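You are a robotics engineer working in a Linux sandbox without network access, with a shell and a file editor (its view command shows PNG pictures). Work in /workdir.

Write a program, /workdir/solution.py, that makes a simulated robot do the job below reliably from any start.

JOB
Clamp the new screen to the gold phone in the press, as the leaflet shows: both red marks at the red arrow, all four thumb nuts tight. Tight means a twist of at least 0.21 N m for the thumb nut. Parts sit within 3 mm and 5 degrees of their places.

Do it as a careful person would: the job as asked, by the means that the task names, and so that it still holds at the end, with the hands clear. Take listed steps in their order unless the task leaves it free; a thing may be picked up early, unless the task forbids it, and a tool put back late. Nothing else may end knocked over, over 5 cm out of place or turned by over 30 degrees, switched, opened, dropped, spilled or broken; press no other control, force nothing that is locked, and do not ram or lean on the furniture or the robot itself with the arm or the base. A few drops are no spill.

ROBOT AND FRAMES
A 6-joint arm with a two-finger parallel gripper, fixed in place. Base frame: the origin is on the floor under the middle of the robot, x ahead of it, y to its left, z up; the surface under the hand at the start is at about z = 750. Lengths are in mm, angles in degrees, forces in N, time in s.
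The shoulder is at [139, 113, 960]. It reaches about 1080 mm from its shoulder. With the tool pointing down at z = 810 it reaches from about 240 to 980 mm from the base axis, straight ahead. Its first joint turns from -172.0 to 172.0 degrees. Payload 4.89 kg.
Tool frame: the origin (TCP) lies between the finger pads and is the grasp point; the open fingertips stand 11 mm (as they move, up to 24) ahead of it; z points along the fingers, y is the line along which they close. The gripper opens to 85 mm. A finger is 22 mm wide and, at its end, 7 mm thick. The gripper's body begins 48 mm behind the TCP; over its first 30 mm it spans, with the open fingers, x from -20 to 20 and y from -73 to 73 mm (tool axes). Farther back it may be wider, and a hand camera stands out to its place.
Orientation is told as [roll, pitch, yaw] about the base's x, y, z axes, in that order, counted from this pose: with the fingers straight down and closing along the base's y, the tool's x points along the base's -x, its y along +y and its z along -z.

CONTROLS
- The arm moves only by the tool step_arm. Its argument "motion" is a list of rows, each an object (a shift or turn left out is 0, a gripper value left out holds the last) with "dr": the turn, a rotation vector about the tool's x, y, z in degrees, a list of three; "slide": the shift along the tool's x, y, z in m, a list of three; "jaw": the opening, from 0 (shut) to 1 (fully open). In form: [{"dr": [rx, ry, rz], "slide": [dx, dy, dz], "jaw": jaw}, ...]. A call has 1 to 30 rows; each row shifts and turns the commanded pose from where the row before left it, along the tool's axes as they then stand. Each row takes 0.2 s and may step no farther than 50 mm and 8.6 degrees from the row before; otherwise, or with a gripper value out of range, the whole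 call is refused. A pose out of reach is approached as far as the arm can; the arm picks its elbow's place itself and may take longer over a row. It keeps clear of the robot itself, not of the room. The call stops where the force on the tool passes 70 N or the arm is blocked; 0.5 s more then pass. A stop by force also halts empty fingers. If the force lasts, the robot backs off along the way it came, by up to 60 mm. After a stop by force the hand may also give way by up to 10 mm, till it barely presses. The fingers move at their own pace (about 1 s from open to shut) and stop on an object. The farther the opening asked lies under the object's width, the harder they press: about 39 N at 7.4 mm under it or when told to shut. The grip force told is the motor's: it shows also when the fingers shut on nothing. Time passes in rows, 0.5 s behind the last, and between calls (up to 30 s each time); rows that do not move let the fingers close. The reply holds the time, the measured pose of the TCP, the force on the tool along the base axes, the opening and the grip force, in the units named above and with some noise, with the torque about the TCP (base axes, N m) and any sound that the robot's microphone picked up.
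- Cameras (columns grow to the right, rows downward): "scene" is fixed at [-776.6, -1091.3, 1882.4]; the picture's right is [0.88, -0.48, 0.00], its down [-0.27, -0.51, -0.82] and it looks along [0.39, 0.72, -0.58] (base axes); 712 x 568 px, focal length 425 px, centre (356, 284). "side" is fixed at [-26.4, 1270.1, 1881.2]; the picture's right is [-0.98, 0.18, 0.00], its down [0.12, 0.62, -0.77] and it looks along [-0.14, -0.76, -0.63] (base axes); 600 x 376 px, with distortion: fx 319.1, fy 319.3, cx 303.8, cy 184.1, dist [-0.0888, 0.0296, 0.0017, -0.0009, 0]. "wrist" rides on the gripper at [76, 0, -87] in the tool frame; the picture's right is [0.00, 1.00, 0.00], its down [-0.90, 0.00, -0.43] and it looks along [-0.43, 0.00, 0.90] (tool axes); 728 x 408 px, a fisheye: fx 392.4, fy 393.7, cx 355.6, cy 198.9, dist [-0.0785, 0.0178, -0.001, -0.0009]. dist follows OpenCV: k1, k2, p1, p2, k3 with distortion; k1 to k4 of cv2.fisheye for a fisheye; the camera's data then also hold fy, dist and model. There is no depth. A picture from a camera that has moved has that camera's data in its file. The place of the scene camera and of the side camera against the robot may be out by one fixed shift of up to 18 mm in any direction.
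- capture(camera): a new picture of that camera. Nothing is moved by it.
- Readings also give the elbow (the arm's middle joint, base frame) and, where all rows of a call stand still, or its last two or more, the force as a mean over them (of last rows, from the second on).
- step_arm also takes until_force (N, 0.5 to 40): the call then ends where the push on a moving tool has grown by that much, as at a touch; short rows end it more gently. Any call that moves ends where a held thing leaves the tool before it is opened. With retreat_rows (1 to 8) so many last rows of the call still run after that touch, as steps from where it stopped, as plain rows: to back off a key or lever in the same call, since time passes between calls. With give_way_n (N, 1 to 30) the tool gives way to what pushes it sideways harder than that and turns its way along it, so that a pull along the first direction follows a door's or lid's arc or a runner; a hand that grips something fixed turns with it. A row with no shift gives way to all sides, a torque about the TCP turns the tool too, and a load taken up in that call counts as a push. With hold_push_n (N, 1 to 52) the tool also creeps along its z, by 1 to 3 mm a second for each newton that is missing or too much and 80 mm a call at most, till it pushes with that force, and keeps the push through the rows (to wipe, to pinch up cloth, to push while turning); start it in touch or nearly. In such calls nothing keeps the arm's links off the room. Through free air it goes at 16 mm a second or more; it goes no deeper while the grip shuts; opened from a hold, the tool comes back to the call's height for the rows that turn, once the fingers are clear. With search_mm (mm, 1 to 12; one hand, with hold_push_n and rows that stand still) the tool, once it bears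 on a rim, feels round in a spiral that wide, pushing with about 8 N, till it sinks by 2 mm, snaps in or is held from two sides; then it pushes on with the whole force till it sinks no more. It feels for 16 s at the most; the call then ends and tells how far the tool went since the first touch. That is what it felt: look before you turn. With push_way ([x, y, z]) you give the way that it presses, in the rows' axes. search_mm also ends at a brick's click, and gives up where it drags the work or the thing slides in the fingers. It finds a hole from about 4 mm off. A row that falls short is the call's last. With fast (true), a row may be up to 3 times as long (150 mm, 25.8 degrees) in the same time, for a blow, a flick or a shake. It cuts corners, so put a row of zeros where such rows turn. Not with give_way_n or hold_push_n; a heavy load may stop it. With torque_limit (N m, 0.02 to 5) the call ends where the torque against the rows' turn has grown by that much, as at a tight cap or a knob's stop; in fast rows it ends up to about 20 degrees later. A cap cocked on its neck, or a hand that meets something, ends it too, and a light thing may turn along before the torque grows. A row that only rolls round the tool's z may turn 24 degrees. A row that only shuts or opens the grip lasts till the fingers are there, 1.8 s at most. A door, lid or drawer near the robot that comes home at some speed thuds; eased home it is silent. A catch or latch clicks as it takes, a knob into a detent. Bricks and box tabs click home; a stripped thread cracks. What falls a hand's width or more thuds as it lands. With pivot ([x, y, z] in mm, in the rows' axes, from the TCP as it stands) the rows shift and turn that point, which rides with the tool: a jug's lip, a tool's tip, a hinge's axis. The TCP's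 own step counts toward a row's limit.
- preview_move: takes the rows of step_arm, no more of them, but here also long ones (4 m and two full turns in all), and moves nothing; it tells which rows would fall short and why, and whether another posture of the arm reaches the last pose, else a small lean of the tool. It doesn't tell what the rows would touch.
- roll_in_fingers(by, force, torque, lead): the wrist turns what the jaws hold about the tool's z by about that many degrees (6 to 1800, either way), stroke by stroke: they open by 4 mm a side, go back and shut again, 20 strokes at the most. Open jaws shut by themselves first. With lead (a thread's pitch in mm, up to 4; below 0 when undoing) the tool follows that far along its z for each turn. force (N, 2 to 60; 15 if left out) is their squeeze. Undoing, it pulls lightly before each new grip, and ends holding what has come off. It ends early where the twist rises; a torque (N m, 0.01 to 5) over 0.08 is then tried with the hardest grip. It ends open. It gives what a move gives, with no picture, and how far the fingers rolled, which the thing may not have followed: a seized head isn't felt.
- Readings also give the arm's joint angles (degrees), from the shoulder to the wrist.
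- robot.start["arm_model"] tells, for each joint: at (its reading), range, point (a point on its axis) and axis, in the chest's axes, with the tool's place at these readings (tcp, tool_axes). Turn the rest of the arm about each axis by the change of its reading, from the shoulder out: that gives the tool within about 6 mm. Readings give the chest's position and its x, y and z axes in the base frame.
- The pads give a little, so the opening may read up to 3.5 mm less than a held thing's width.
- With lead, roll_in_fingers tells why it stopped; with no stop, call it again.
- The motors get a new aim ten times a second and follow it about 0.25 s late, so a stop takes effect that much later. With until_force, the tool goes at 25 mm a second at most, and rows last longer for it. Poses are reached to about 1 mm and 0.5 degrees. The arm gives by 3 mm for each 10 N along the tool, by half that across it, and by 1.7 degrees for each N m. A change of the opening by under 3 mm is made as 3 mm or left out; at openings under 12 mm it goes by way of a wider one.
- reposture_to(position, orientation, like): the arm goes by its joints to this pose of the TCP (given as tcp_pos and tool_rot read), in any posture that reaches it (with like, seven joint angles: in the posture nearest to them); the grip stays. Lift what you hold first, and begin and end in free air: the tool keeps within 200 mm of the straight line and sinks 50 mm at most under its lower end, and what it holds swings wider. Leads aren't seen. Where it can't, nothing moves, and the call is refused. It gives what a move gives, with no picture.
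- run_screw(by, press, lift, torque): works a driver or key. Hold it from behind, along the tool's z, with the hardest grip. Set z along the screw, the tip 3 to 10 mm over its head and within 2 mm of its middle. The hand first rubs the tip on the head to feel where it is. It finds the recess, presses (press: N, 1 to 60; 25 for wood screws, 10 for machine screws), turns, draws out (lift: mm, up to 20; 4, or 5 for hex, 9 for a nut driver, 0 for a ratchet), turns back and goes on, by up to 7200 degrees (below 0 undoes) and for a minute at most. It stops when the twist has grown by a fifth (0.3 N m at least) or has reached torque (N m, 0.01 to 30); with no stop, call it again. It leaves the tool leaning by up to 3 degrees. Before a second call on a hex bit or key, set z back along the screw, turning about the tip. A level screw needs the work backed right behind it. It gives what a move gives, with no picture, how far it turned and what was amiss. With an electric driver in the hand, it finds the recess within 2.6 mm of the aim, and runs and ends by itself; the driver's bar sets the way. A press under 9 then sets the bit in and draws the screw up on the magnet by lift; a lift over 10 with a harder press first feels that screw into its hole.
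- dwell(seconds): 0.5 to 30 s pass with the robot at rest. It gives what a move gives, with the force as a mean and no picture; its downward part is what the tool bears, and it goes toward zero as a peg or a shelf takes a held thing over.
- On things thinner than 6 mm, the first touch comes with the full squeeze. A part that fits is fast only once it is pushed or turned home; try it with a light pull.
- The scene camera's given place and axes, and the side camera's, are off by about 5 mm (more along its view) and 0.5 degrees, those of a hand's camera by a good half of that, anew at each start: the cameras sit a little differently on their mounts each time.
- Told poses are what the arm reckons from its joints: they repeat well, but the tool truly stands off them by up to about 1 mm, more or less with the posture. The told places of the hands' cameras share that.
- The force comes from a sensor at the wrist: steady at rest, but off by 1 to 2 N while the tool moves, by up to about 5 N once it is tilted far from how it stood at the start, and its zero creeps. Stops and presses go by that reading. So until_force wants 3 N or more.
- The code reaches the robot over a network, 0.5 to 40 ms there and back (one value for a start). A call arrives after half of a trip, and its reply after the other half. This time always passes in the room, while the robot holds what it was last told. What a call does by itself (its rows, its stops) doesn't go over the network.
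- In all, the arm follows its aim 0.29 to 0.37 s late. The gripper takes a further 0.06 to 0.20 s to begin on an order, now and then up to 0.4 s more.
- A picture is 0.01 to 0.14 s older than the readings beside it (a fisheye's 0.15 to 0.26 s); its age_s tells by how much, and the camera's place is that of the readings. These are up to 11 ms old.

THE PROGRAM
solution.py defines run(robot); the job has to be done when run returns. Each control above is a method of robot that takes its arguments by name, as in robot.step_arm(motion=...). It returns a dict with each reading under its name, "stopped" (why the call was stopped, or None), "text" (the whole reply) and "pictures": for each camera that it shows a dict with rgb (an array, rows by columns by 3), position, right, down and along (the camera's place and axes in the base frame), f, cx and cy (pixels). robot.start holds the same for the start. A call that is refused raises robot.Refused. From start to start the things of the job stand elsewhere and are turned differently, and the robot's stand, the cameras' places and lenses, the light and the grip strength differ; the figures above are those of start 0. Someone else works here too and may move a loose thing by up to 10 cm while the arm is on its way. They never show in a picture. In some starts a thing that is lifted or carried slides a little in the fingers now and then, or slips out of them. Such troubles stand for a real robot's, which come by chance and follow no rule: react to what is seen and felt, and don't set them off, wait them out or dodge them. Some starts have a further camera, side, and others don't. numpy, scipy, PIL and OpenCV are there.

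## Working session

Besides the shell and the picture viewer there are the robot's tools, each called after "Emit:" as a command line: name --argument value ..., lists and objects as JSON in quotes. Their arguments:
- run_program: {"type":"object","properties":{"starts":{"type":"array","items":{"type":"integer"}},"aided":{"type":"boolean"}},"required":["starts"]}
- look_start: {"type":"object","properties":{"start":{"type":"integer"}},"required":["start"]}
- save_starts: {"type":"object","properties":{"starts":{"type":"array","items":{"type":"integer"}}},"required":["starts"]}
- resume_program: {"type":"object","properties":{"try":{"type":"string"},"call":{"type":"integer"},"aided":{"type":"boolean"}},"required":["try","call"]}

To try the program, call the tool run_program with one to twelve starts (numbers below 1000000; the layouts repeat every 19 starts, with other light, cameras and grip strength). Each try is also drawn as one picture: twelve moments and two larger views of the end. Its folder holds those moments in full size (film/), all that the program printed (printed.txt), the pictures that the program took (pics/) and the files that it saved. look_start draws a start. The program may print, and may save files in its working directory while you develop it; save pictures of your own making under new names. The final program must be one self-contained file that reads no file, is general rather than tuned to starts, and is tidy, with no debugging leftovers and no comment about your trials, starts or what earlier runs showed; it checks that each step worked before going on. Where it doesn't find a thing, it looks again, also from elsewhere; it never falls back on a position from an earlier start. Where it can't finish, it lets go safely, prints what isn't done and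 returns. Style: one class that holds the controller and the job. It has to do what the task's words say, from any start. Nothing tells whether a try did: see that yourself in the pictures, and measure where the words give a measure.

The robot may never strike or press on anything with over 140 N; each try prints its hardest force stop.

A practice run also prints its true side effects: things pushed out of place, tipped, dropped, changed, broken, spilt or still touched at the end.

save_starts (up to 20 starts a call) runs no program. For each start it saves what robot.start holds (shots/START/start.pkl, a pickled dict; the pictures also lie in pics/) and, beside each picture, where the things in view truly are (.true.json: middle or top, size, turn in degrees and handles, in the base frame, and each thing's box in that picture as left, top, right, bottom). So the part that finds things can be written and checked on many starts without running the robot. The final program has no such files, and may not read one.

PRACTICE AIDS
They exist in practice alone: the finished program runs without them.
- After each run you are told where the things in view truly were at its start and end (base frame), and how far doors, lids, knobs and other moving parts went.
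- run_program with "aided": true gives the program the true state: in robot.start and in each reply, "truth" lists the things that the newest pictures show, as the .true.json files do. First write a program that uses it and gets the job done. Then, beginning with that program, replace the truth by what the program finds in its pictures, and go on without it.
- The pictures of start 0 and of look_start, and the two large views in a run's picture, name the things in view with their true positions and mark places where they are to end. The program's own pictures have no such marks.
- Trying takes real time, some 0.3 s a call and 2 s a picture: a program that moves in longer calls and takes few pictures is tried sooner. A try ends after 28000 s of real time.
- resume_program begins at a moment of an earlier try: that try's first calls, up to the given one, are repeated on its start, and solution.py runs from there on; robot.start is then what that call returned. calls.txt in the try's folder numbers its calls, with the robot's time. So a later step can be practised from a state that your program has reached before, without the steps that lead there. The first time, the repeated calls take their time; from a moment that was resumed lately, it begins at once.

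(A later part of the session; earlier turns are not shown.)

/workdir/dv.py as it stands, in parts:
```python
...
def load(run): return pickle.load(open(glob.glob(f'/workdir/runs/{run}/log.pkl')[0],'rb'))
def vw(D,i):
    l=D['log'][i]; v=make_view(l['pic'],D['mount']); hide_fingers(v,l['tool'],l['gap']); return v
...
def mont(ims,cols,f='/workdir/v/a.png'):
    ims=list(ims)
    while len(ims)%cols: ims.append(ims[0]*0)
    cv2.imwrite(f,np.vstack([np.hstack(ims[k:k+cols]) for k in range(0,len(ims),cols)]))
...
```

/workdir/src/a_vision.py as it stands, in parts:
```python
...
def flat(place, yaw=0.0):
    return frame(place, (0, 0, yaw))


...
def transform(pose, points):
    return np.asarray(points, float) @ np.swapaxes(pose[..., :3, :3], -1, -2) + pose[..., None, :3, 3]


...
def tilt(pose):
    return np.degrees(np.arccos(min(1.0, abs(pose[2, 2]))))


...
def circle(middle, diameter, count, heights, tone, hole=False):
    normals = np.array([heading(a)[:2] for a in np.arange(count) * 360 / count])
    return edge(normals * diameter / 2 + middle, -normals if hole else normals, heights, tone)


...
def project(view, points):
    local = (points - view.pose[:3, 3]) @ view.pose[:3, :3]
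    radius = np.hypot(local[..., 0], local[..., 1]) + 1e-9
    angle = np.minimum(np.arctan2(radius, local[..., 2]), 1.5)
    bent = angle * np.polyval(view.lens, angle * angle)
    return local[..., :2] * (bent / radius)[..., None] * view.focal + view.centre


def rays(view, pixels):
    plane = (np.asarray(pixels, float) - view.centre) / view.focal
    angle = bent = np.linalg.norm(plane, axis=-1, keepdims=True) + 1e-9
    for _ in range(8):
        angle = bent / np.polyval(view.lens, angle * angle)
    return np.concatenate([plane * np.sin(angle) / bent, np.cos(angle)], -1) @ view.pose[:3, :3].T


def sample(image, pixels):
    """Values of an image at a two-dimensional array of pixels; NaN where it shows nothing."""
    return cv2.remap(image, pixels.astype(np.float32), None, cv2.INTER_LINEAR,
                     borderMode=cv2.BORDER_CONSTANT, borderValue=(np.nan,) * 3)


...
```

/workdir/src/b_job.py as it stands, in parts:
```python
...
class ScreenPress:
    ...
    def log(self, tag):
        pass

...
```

View /workdir/v/a.png

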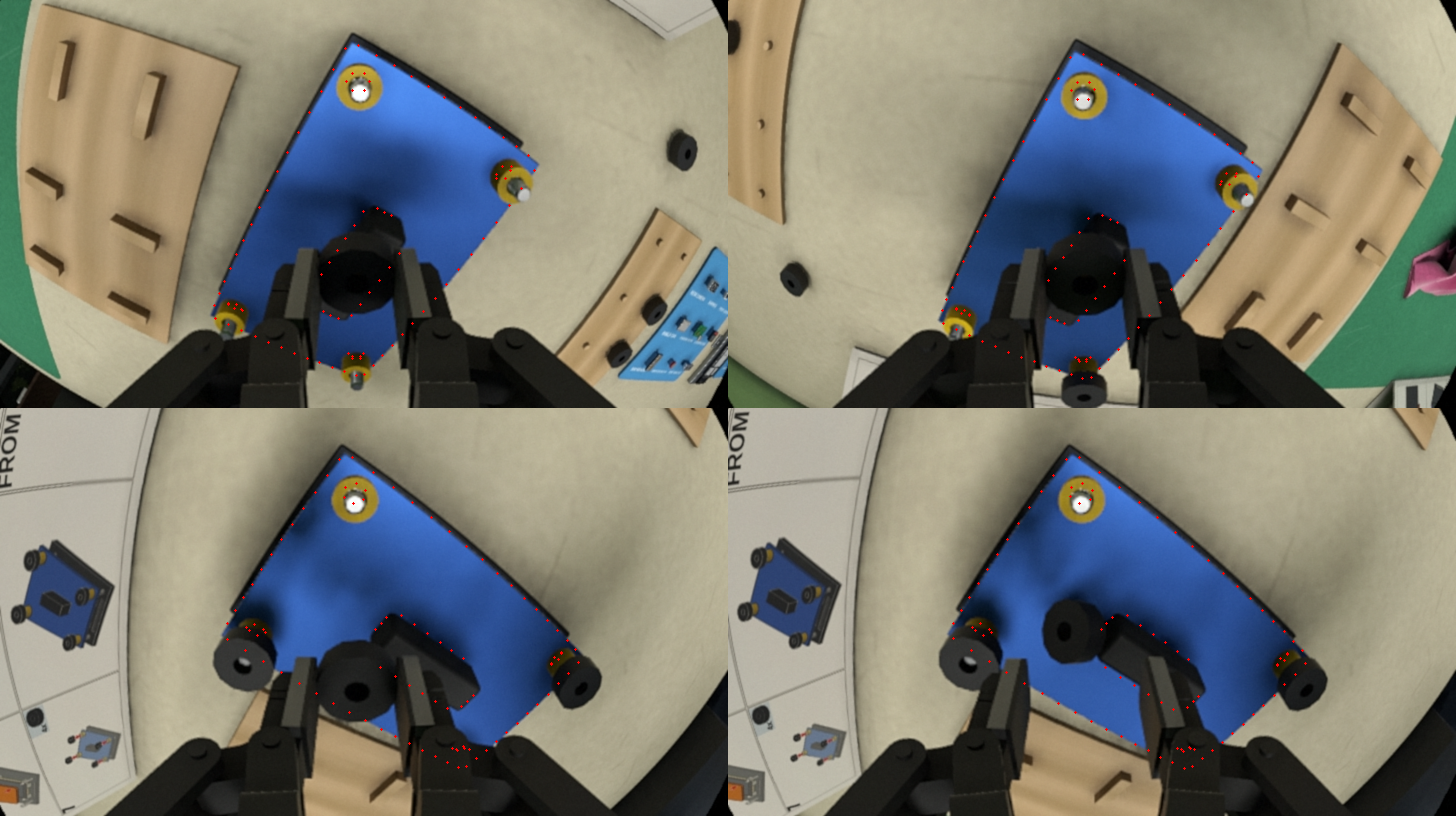

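```bash
cd /workdir && cat > t8.py <<'E'
from dv import *
def tall_things(views, level):
    """Points on whatever stands over the bench, by matching each view with its two neighbours."""
    def mean(image):
        return cv2.blur(image, (7, 7))
    def grey(view, pixels):
        return np.nan_to_num(sample(view.log, pixels).mean(-1))
    cloud = []
    for left, view, right in zip(views, views[1:], views[2:]):
        rows, columns = view.log.shape[:2]
        pixels = np.stack(np.meshgrid(np.arange(0, columns, 2.0), np.arange(0, rows, 2.0)), -1)
        lines, own = rays(view, pixels), grey(view, pixels)
        spread = np.sqrt(np.maximum(mean(own * own) - mean(own) ** 2, 1e-6))
        depths = 1 / np.linspace(1 / 1100, 1 / 190, 70)
        scores = []
        for depth in depths:
            others = [grey(other, project(other, view.pose[:3, 3] + depth * lines)) for other in (left, right)]
            scores.append(np.min([(mean(own * o) - mean(own) * mean(o)) / spread
                                  / np.sqrt(np.maximum(mean(o * o) - mean(o) ** 2, 1e-6)) for o in others], 0))
        scores = np.array(scores)
        best = scores.argmax(0)
        rival = np.where(abs(np.arange(len(depths))[:, None, None] - best) > 3, scores, -1).max(0)
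        points = view.pose[:3, 3] + depths[best][..., None] * lines
        sure = (scores.max(0) > 0.8) & (scores.max(0) > rival + 0.15) & (spread > 0.03) & (mean(np.float32(own == 0)) == 0)
        cloud.append(points[sure & (points[..., 2] > level + 35)])
    cloud = np.vstack(cloud)
    return cloud
if __name__=='__main__':
  ims=[]
  for run in sys.argv[1:]:
    D=load(run); L=D['log']
    far=[i for i in range(20) if abs(tilt(L[i]['tool'])-12)<1][:9]
    t0=time.time(); C=tall_things([vw(D,i) for i in far],D['level']); print(run,far,len(C),time.time()-t0)
    im=np.full((650,500,3),255,np.uint8)
    P=lambda p:(int((p[0]-200)/2),int((400-p[1])/2))
    for p in C[np.argsort(C[:,2])]: cv2.circle(im,P(p),0,tuple(int(c) for c in cv2.applyColorMap(np.uint8([[np.clip((p[2]-770)/260*255,0,255)]]),cv2.COLORMAP_JET)[0,0]),-1)
    seen={}
    for i in far:
        for t in L[i]['truth']:
            if 'size' in t and 'foot_top_z' in t and t['foot_top_z'][1]>790: seen[t['name']]=t
    for t in seen.values():
        c=transform(flat(t['centre'],t['yaw']),[(a*t['size'][0]/2,b*t['size'][1]/2,0) for a,b in((1,1),(1,-1),(-1,-1),(-1,1))]); cv2.polylines(im,[np.array([P(p) for p in c])],True,(0,0,0))
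    ims.append(im)
  mont(ims,3)
E
python t8.py 017_start18 017_start10 016_start5
```

```text
017_start18 [4, 5, 6, 7, 8, 9, 10, 11, 12] 41373 12.4069504737854
017_start10 [4, 5, 6, 7, 8, 9, 10, 11, 12] 52682 12.900512933731079
016_start5 [4, 5, 6, 7, 8, 9, 10, 11, 12] 26983 12.14680552482605
```

View /workdir/v/a.png

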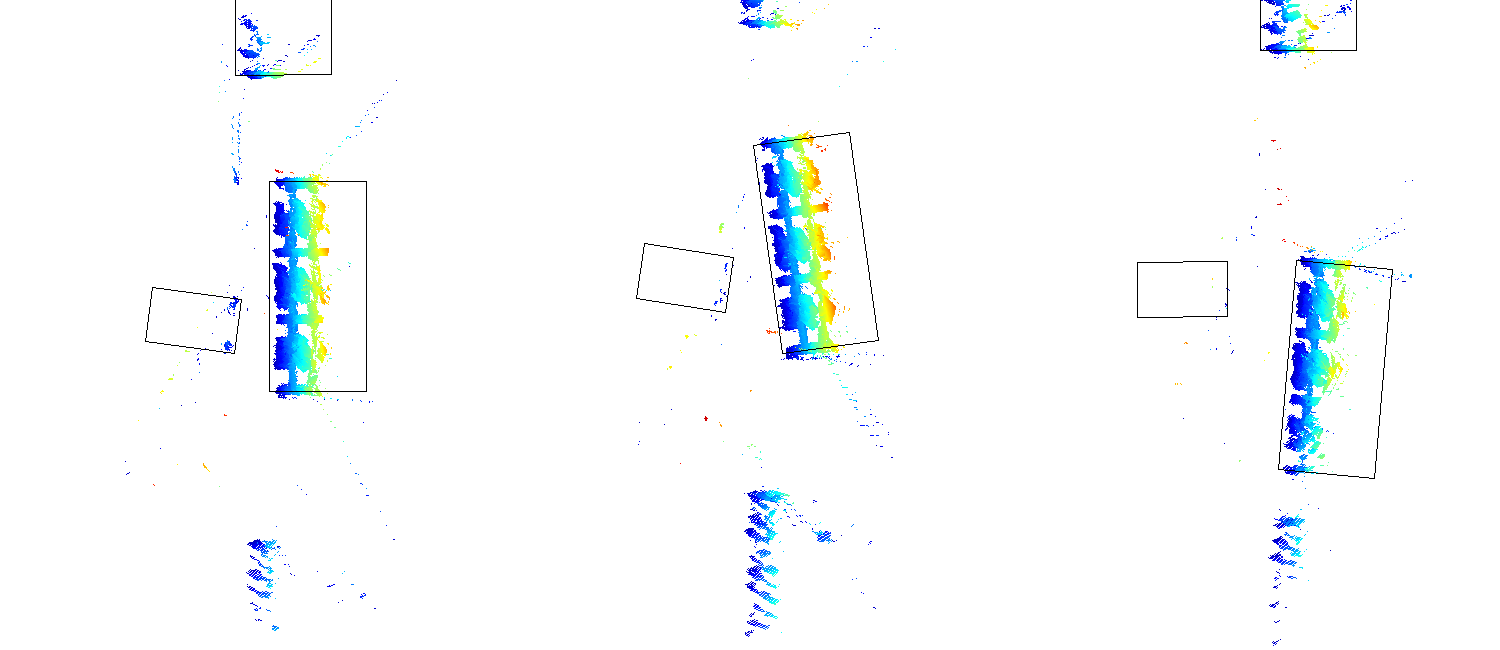

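```bash
cd /workdir && cat src/a_vision.py
```

```text
"""Clamp the new screen to the gold phone in the screen press.

Lengths are in mm, angles in degrees. A pose is a 4 x 4 matrix. The frame of a part lies in the
middle of its underside, with z up and x toward its red mark.
"""
from itertools import product
from types import SimpleNamespace

import cv2
import numpy as np
from scipy.optimize import least_squares
from scipy.spatial import cKDTree
from scipy.spatial.transform import Rotation

UP = np.array([0.0, 0.0, 1.0])


# ---------------------------------------------------------------------------------------- geometry

def frame(place=(0, 0, 0), turn=(0, 0, 0)):
    """Pose (or stack of poses) from a place and a rotation vector."""
    place, turn = np.broadcast_arrays(np.asarray(place, float), np.asarray(turn, float))
    pose = np.zeros(place.shape[:-1] + (4, 4))
    pose[..., :3, :3] = Rotation.from_rotvec(np.radians(turn)).as_matrix()
    pose[..., :3, 3] = place
    pose[..., 3, 3] = 1
    return pose


def flat(place, yaw=0.0):
    return frame(place, (0, 0, yaw))


def moved(pose, shift):
    return frame(shift) @ pose


def transform(pose, points):
    return np.asarray(points, float) @ np.swapaxes(pose[..., :3, :3], -1, -2) + pose[..., None, :3, 3]


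def turn_of(pose):
    return np.degrees(Rotation.from_matrix(pose[:3, :3]).as_rotvec())


def between(start, end):
    """The pose end as seen from the pose start."""
    return np.linalg.solve(start, end)


def wrap(angle, period=360.0):
    return (angle + period / 2) % period - period / 2


def bearing(vector):
    return np.degrees(np.arctan2(vector[1], vector[0]))


def heading(angle):
    return np.array([np.cos(np.radians(angle)), np.sin(np.radians(angle)), 0.0])


def tilt(pose):
    return np.degrees(np.arccos(min(1.0, abs(pose[2, 2]))))


def length(vector):
    return float(np.linalg.norm(vector))


# ------------------------------------------------------------------------------------- part models
# An outline has one row for each point on an edge: x, y, the outward normal, the heights of the
# wall's foot and top, and the weights of red, green and blue that are higher inside than outside.

RED, GREEN, BLUE = (1, -0.5, -0.5), (-0.5, 1, -0.5), (-0.8, 0, 0.8)
ORANGE, YELLOW = (0.8, 0, -0.8), (0.5, 0.5, -1)
DARK, LIGHT = (-1 / 3,) * 3, (1 / 3,) * 3


def edge(points, normals, heights, tone):
    return np.array([(*p, *n, *heights, *tone) for p, n in zip(points, normals)], float)


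def polygon(corners, margins, counts, heights, tone):
    corners = np.array(corners, float)
    points, normals = [], []
    for i, (a, b) in enumerate(zip(corners, np.roll(corners, -1, 0))):
        along, margin = (b - a) / length(b - a), margins[i % len(margins)]
        points += list(np.linspace(a + margin * along, b - margin * along, counts[i % len(counts)]))
        normals += [(along[1], -along[0])] * counts[i % len(counts)]
    return edge(points, normals, heights, tone)


def rectangle(x, size, margins, counts, heights, tone):
    corners = np.array([(-1, -1), (1, -1), (1, 1), (-1, 1)]) * size / 2 + (x, 0)
    return polygon(corners, margins, counts, heights, tone)


def circle(middle, diameter, count, heights, tone, hole=False):
    normals = np.array([heading(a)[:2] for a in np.arange(count) * 360 / count])
    return edge(normals * diameter / 2 + middle, -normals if hole else normals, heights, tone)


def model(name, outlines, **figures):
    return SimpleNamespace(name=name, outline=np.vstack(outlines), **figures)


def variant(record, **changes):
    return SimpleNamespace(**{**vars(record), **changes})


STUDS = np.array([(72, 41), (-72, -41), (72, -41), (-72, 41)], float)  # in crosswise order
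STUD_HEIGHT, PITCH = 61.0, 1.25

BASE = model('press', [
    rectangle(0, (180, 110), (4,), (14, 9), (0, 10.6), DARK),
    polygon([(70.3, -13.6), (88.1, 0), (70.3, 13.6)], (5,), (5,), (10.7, 10.7), RED)],
    size=(180, 110, 10.6), spot=(76.5, 10.7, 18), tone=RED, period=360, grain=3, rests=(0,))
PRESS = variant(BASE, outline=np.vstack([
    rectangle(0, (122, 58), (28, 18), (12, 5), (15.4, 15.4), GREEN), BASE.outline]))
STUD = model('stud', [circle((0, 0), 7.6, 16, (0, 0), LIGHT)], size=(8, 8, 0), period=0)

PHONE = model('phone', [
    rectangle(-6, (70, 44), (3,), (10, 6), (7.1, 7.1), DARK),
    rectangle(0, (115, 50.4), (8,), (14, 6), (7.1, 7.1), BLUE),
    rectangle(53, (7, 24), (2.5, 3), (2, 7), (7.1, 7.1), RED)],
    size=(124, 59, 9), spot=(53, 7.1, 14), tone=RED, period=360, grain=3, rests=(16, 0),
    width=59, opening=72, squeeze=54, tips=1.5, soft=False, seat=15.4, hover=32)
SCREEN = model('screen', [
    rectangle(0, (119.3, 54.3), (8,), (16, 8), (0, 2.6), DARK),
    rectangle(53, (7.5, 24.5), (2.5, 3), (2, 8), (2.6, 2.6), RED),
    circle((-53.5, 0), 7.2, 8, (2.6, 2.6), LIGHT)],
    size=(119.3, 54.3, 2.6), spot=(53, 2.6, 14), tone=RED, period=360, grain=3, rests=(16, 0),
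    width=54.3, opening=68, squeeze=51, tips=-0.7, soft=False, seat=22.5, hover=36)
PAD = model('foam pad', [
    rectangle(0, (123.5, 58.6), (8,), (18, 12), (0, 8), ORANGE)],
    size=(123.5, 58.6, 8), spot=(0, 8, 70), tone=ORANGE, period=180, grain=8, rests=(16, 0),
    width=58.6, opening=72, squeeze=53, tips=1.5, soft=True, seat=25.1, hover=38)
PLATE = model('pressure plate', [
    rectangle(0, (172, 106), (4,), (16, 12), (0, 6), BLUE),
    rectangle(0, (52, 18), (5,), (6, 3), (6, 28), np.negative(BLUE)),
    *[circle(stud, 10, 6, (0, 6), BLUE, hole=True) for stud in STUDS]],
    size=(172, 106, 6), spot=(0, 6, 120), tone=BLUE, period=180, grain=12, rests=(0,),
    width=18, opening=40, squeeze=6, tips=9, soft=False, seat=33.1, hover=68)
BUFFER = model('buffer', [
    circle((0, 0), 17.7, 32, (0.2, 12), YELLOW),
    circle((0, 0), 8.9, 10, (12, 12), LIGHT, hole=True)],
    size=(18, 18, 12), spot=(0, 8, 19), tone=YELLOW, period=0, grain=3, rests=(3,),
    width=17.7, opening=32, squeeze=13, tips=6, soft=True, seat=39.1, hover=68)
NUT = model('thumb nut', [
    circle((0, 0), 27.4, 36, (2.3, 14), DARK),
    circle((0, 0), 8.35, 10, (14, 14), LIGHT, hole=True)],
    size=(28, 28, 14), spot=(0, 9.5, 30), tone=DARK, period=0, grain=3, rests=(3,),
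    width=27.4, opening=42, squeeze=22, tips=6, soft=False, seat=58.7, hover=68)


# ------------------------------------------------------------------------------------------ vision

PINHOLE = (1 / 3, 2 / 15, 17 / 315, 62 / 2835)  # the series of the tangent, as a fisheye's distortion


def fingertip(gap):
    """How far the fingertips stand ahead of the TCP at this opening."""
    return np.interp(gap, (0, 18, 28.5, 40.5, 50.4, 59, 70.5, 85.2),
                     (23.8, 24.1, 23.5, 22.5, 20.8, 19.0, 16.0, 10.7))


def project(view, points):
    local = (points - view.pose[:3, 3]) @ view.pose[:3, :3]
    radius = np.hypot(local[..., 0], local[..., 1]) + 1e-9
    angle = np.minimum(np.arctan2(radius, local[..., 2]), 1.5)
    bent = angle * np.polyval(view.lens, angle * angle)
    return local[..., :2] * (bent / radius)[..., None] * view.focal + view.centre


def rays(view, pixels):
    plane = (np.asarray(pixels, float) - view.centre) / view.focal
    angle = bent = np.linalg.norm(plane, axis=-1, keepdims=True) + 1e-9
    for _ in range(8):
        angle = bent / np.polyval(view.lens, angle * angle)
    return np.concatenate([plane * np.sin(angle) / bent, np.cos(angle)], -1) @ view.pose[:3, :3].T


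def sample(image, pixels):
    """Values of an image at a two-dimensional array of pixels; NaN where it shows nothing."""
    return cv2.remap(image, pixels.astype(np.float32), None, cv2.INTER_LINEAR,
                     borderMode=cv2.BORDER_CONSTANT, borderValue=(np.nan,) * 3)


def hide(view, pose, corners):
    """Blank out a convex body in the view."""
    corners = np.asarray(corners, float)
    points = (corners[:, None] + corners[None]).reshape(-1, 3) / 2
    hull = cv2.convexHull(project(view, transform(pose, points)).round().astype(np.int32))
    covered = cv2.fillConvexPoly(np.zeros(view.rgb.shape[:2], np.uint8), hull, 1) > 0
    view.rgb[covered] = view.log[covered] = np.nan


def make_view(picture, mount):
    """A picture with its camera; mount is the error in the camera's told pose."""
    told = frame(picture['position'])
    axes = np.column_stack([picture['right'], picture['down'], picture['along']])
    told[:3, :3] = Rotation.from_matrix(axes).as_matrix()
    rgb = cv2.GaussianBlur(np.asarray(picture['rgb'], np.float32), (0, 0), 0.7)
    return SimpleNamespace(
        told=told, pose=told @ mount, rgb=rgb, log=np.log(rgb + 10),
        focal=np.array([picture['f'], picture.get('fy', picture['f'])]),
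        centre=np.array([picture['cx'], picture['cy']]),
        lens=np.r_[np.asarray(picture['dist'] if picture.get('model') == 'fisheye' else PINHOLE)[3::-1], 1])


def hide_fingers(view, tool, gap):
    half, tip = gap / 2, fingertip(gap)
    for side in (-1, 1):
        finger = [(half - 1, tip + 1), (half + 9, tip + 1), (half - 1, tip - 45), (half + 17, tip - 32)]
        linkage = [(half, tip - 46), (half + 24, tip - 46), (66, -66), (66, -85), (0, -85), (0, -55)]
        hide(view, tool, [(x, side * y, z) for x in (-12, 12) for y, z in finger])
        hide(view, tool, [(x, side * y, z) for x in (-20, 20) for y, z in linkage])


def silhouette(part, poses, view):
    """The outline's points in the part's frame: each wall's top if it faces away, else its foot."""
    outline = part.outline
    eye = np.einsum('...ji,...j->...i', poses[..., :3, :3], view.pose[:3, 3] - poses[..., :3, 3])
    facing = ((eye[..., None, :2] - outline[:, :2]) * outline[:, 2:4]).sum(-1) > 0
    height = np.where(facing, outline[:, 4], outline[:, 5])[..., None]
    points = np.concatenate([np.broadcast_to(outline[:, :2], facing.shape + (2,)), height], -1)
    return points, np.pad(outline[:, 2:4], ((0, 0), (0, 1)))


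def contrast(part, poses, views, probe):
    """For each pose, how well the colours on both sides of the outline fit the part (1 at best)."""
    total = 0
    for view in views:
        points, normals = silhouette(part, poses, view)
        inner, outer = (sample(view.log, project(view, transform(poses, points + step * normals)))
                        for step in (-probe, probe))
        step = np.nan_to_num(((inner - outer) * part.outline[:, 6:]).sum(-1))
        total = total + np.tanh(step / 0.35).mean(-1)
    return total / len(views)


def climb(part, pose, views, grain, free=(0, 1, 5)):
    """Shift and turn a pose by ever finer steps, along its free axes, toward the best contrast."""
    moves = np.zeros((3 ** len(free), 6))
    moves[:, free] = list(product((0, -1, 1), repeat=len(free)))
    moves[:, 3:] *= 100 / max(part.size[0], 25)
    middle = frame((0, 0, part.size[2] / 2))
    while grain > 0.6:
        for _ in range(3):
            poses = pose @ middle @ frame(moves[:, :3] * grain, moves[:, 3:] * grain) @ np.linalg.inv(middle)
            scores = contrast(part, poses, views, max(grain, 1.5))
            pose = poses[scores.argmax()]
            if scores.argmax() == 0:
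                break
        grain /= 2
    return pose, scores.max()


def spots(part, view, level, near=None, radius=650):
    """Places on the bench where a patch of the part's telling colour stands out."""
    _, height, size = part.spot
    pitch = min(size / 9, 6)
    middle = np.r_[(view.pose[:3, 3] if near is None else near)[:2], level + height]
    steps = np.arange(-radius - size, radius + size, pitch)
    grid = middle + np.stack([*np.meshgrid(steps, steps), np.zeros((len(steps),) * 2)], -1)
    tone = sample(view.log @ np.float32(part.tone), project(view, grid))
    seen = np.isfinite(tone).astype(np.float32)
    core, surround = (cv2.GaussianBlur(np.nan_to_num(tone), (0, 0), width / pitch)
                      / (cv2.GaussianBlur(seen, (0, 0), width / pitch) + 1e-6) for width in (size / 3.5, size / 1.5))
    response = (core - surround) * seen * (np.linalg.norm(grid - middle, axis=-1) < radius)
    peaks = (response > 0.15) & (response >= cv2.dilate(response, np.ones((9, 9), np.uint8)))
    return grid[peaks][np.argsort(-response[peaks])[:20]]


def detect(part, view, level, near=None, radius=650):
    """Level poses of the part that the view suggests, with their scores, the best first."""
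    turns = flat((0, 0, 0))[None]
    if part.period:
        turns = frame(turn=np.arange(0, part.period, 3.0)[:, None] * UP)
    found = []
    for spot in spots(part, view, level, near, radius):
        poses = frame(spot) @ turns @ frame((-part.spot[0], 0, -part.spot[1]))
        pose = poses[contrast(part, poses, [view], part.grain).argmax()]
        poses = pose @ frame([(x, y, 0) for x, y in product(np.arange(-4, 5) * part.grain, repeat=2)])
        pose = poses[contrast(part, poses, [view], part.grain).argmax()]
        found.append(climb(part, pose, [view], part.grain, (0, 1, 5) if part.period else (0, 1)))
    return sorted(found, key=lambda item: -item[1])


def find_edges(part, pose, view, reach):
    """Where the outline's edges lie in the view, looking reach pixels to either side."""
    points, normals = silhouette(part, pose, view)
    pixels = project(view, transform(pose, points))
    along = project(view, transform(pose, points + 0.1 * np.cross(UP, normals))) - pixels
    along /= np.linalg.norm(along, axis=1, keepdims=True) + 1e-12
    across = along[:, ::-1] * (1, -1)
    outward = project(view, transform(pose, points + 0.1 * normals)) - pixels
    across *= np.sign((outward * across).sum(1, keepdims=True))
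    steps = np.arange(-reach - 1, reach + 1.1, 0.25)
    line = pixels[:, None] + steps[:, None] * across[:, None]
    colours = np.mean([sample(view.rgb, line + k * along[:, None]) for k in (-1, 0, 1)], 0)
    profile = (colours * part.outline[:, None, 6:]).sum(-1)
    drop = np.nan_to_num(profile[:, :-8] - profile[:, 8:], nan=-1e3)
    top, rows = drop.argmax(1), np.arange(len(drop))
    before, after = drop[rows, top - 1], drop[rows, np.minimum(top + 1, drop.shape[1] - 1)]
    good = (top > 0) & (top < drop.shape[1] - 1) & (drop[rows, top] > 4) & (np.minimum(before, after) > 0)
    weight = np.maximum(drop - 0.7 * drop[rows, top, None], 0) * (abs(np.arange(drop.shape[1]) - top[:, None]) < 7)
    offset = weight @ steps[4:-4] / (weight.sum(1) + 1e-9)
    visible = np.isfinite(profile[:, len(steps) // 2]).sum()
    return points[good], (pixels + offset[:, None] * across)[good], across[good], visible


def refine(part, pose, views, spread, mount=None):
    """Fit a pose to the edges in the views; spread tells how far each of its six axes may be off.

    With mount, the camera's mounting error is fitted as well. The result holds the pose, the share
    of the outline that is in view and the share of this that lies on edges.
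    """
    spread = np.r_[spread, (4, 4, 4, 0.6, 0.6, 0.6), 0.4, np.full(3 * len(views), 0.25)]
    free = spread > 0
    free[6:12], free[13:] = mount is not None, len(views) > 1
    middle = frame((0, 0, part.size[2] / 2))

    def state(x):
        """The pose, the mount, the blur's shift of the edges and each camera with its own error."""
        values = np.zeros(len(spread))
        values[free] = x * spread[free]
        fitted = None if mount is None else mount @ frame(values[6:9], values[9:12])
        cameras = [variant(v, pose=moved(v.pose if mount is None else v.told @ fitted, shift))
                   for v, shift in zip(views, values[13:].reshape(-1, 3))]
        return pose @ middle @ frame(values[:3], values[3:6]) @ np.linalg.inv(middle), fitted, values[12], cameras

    def misses(x):
        now, _, blur, cameras = state(x)
        return np.concatenate([((project(camera, transform(now, points)) - pixels) * across).sum(1) + blur
                               for camera, (points, pixels, across, _) in zip(cameras, edges)])

    def residuals(x):
        miss = misses(x) / (0.2 * reach)
        return np.r_[np.sign(miss) * np.sqrt(np.log1p(miss * miss)), x]

    x = np.zeros(free.sum())
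    for reach in (5, 3, 2):
        now, _, _, cameras = state(x)
        edges = [find_edges(part, now, camera, reach) for camera in cameras]
        x = least_squares(residuals, x, max_nfev=8).x
    now, fitted, _, _ = state(x)
    visible = sum(item[3] for item in edges)
    return SimpleNamespace(pose=now, mount=fitted, seen=visible / len(part.outline) / len(views),
                           support=(abs(misses(x)) < 0.8).sum() / max(visible, 1))
```

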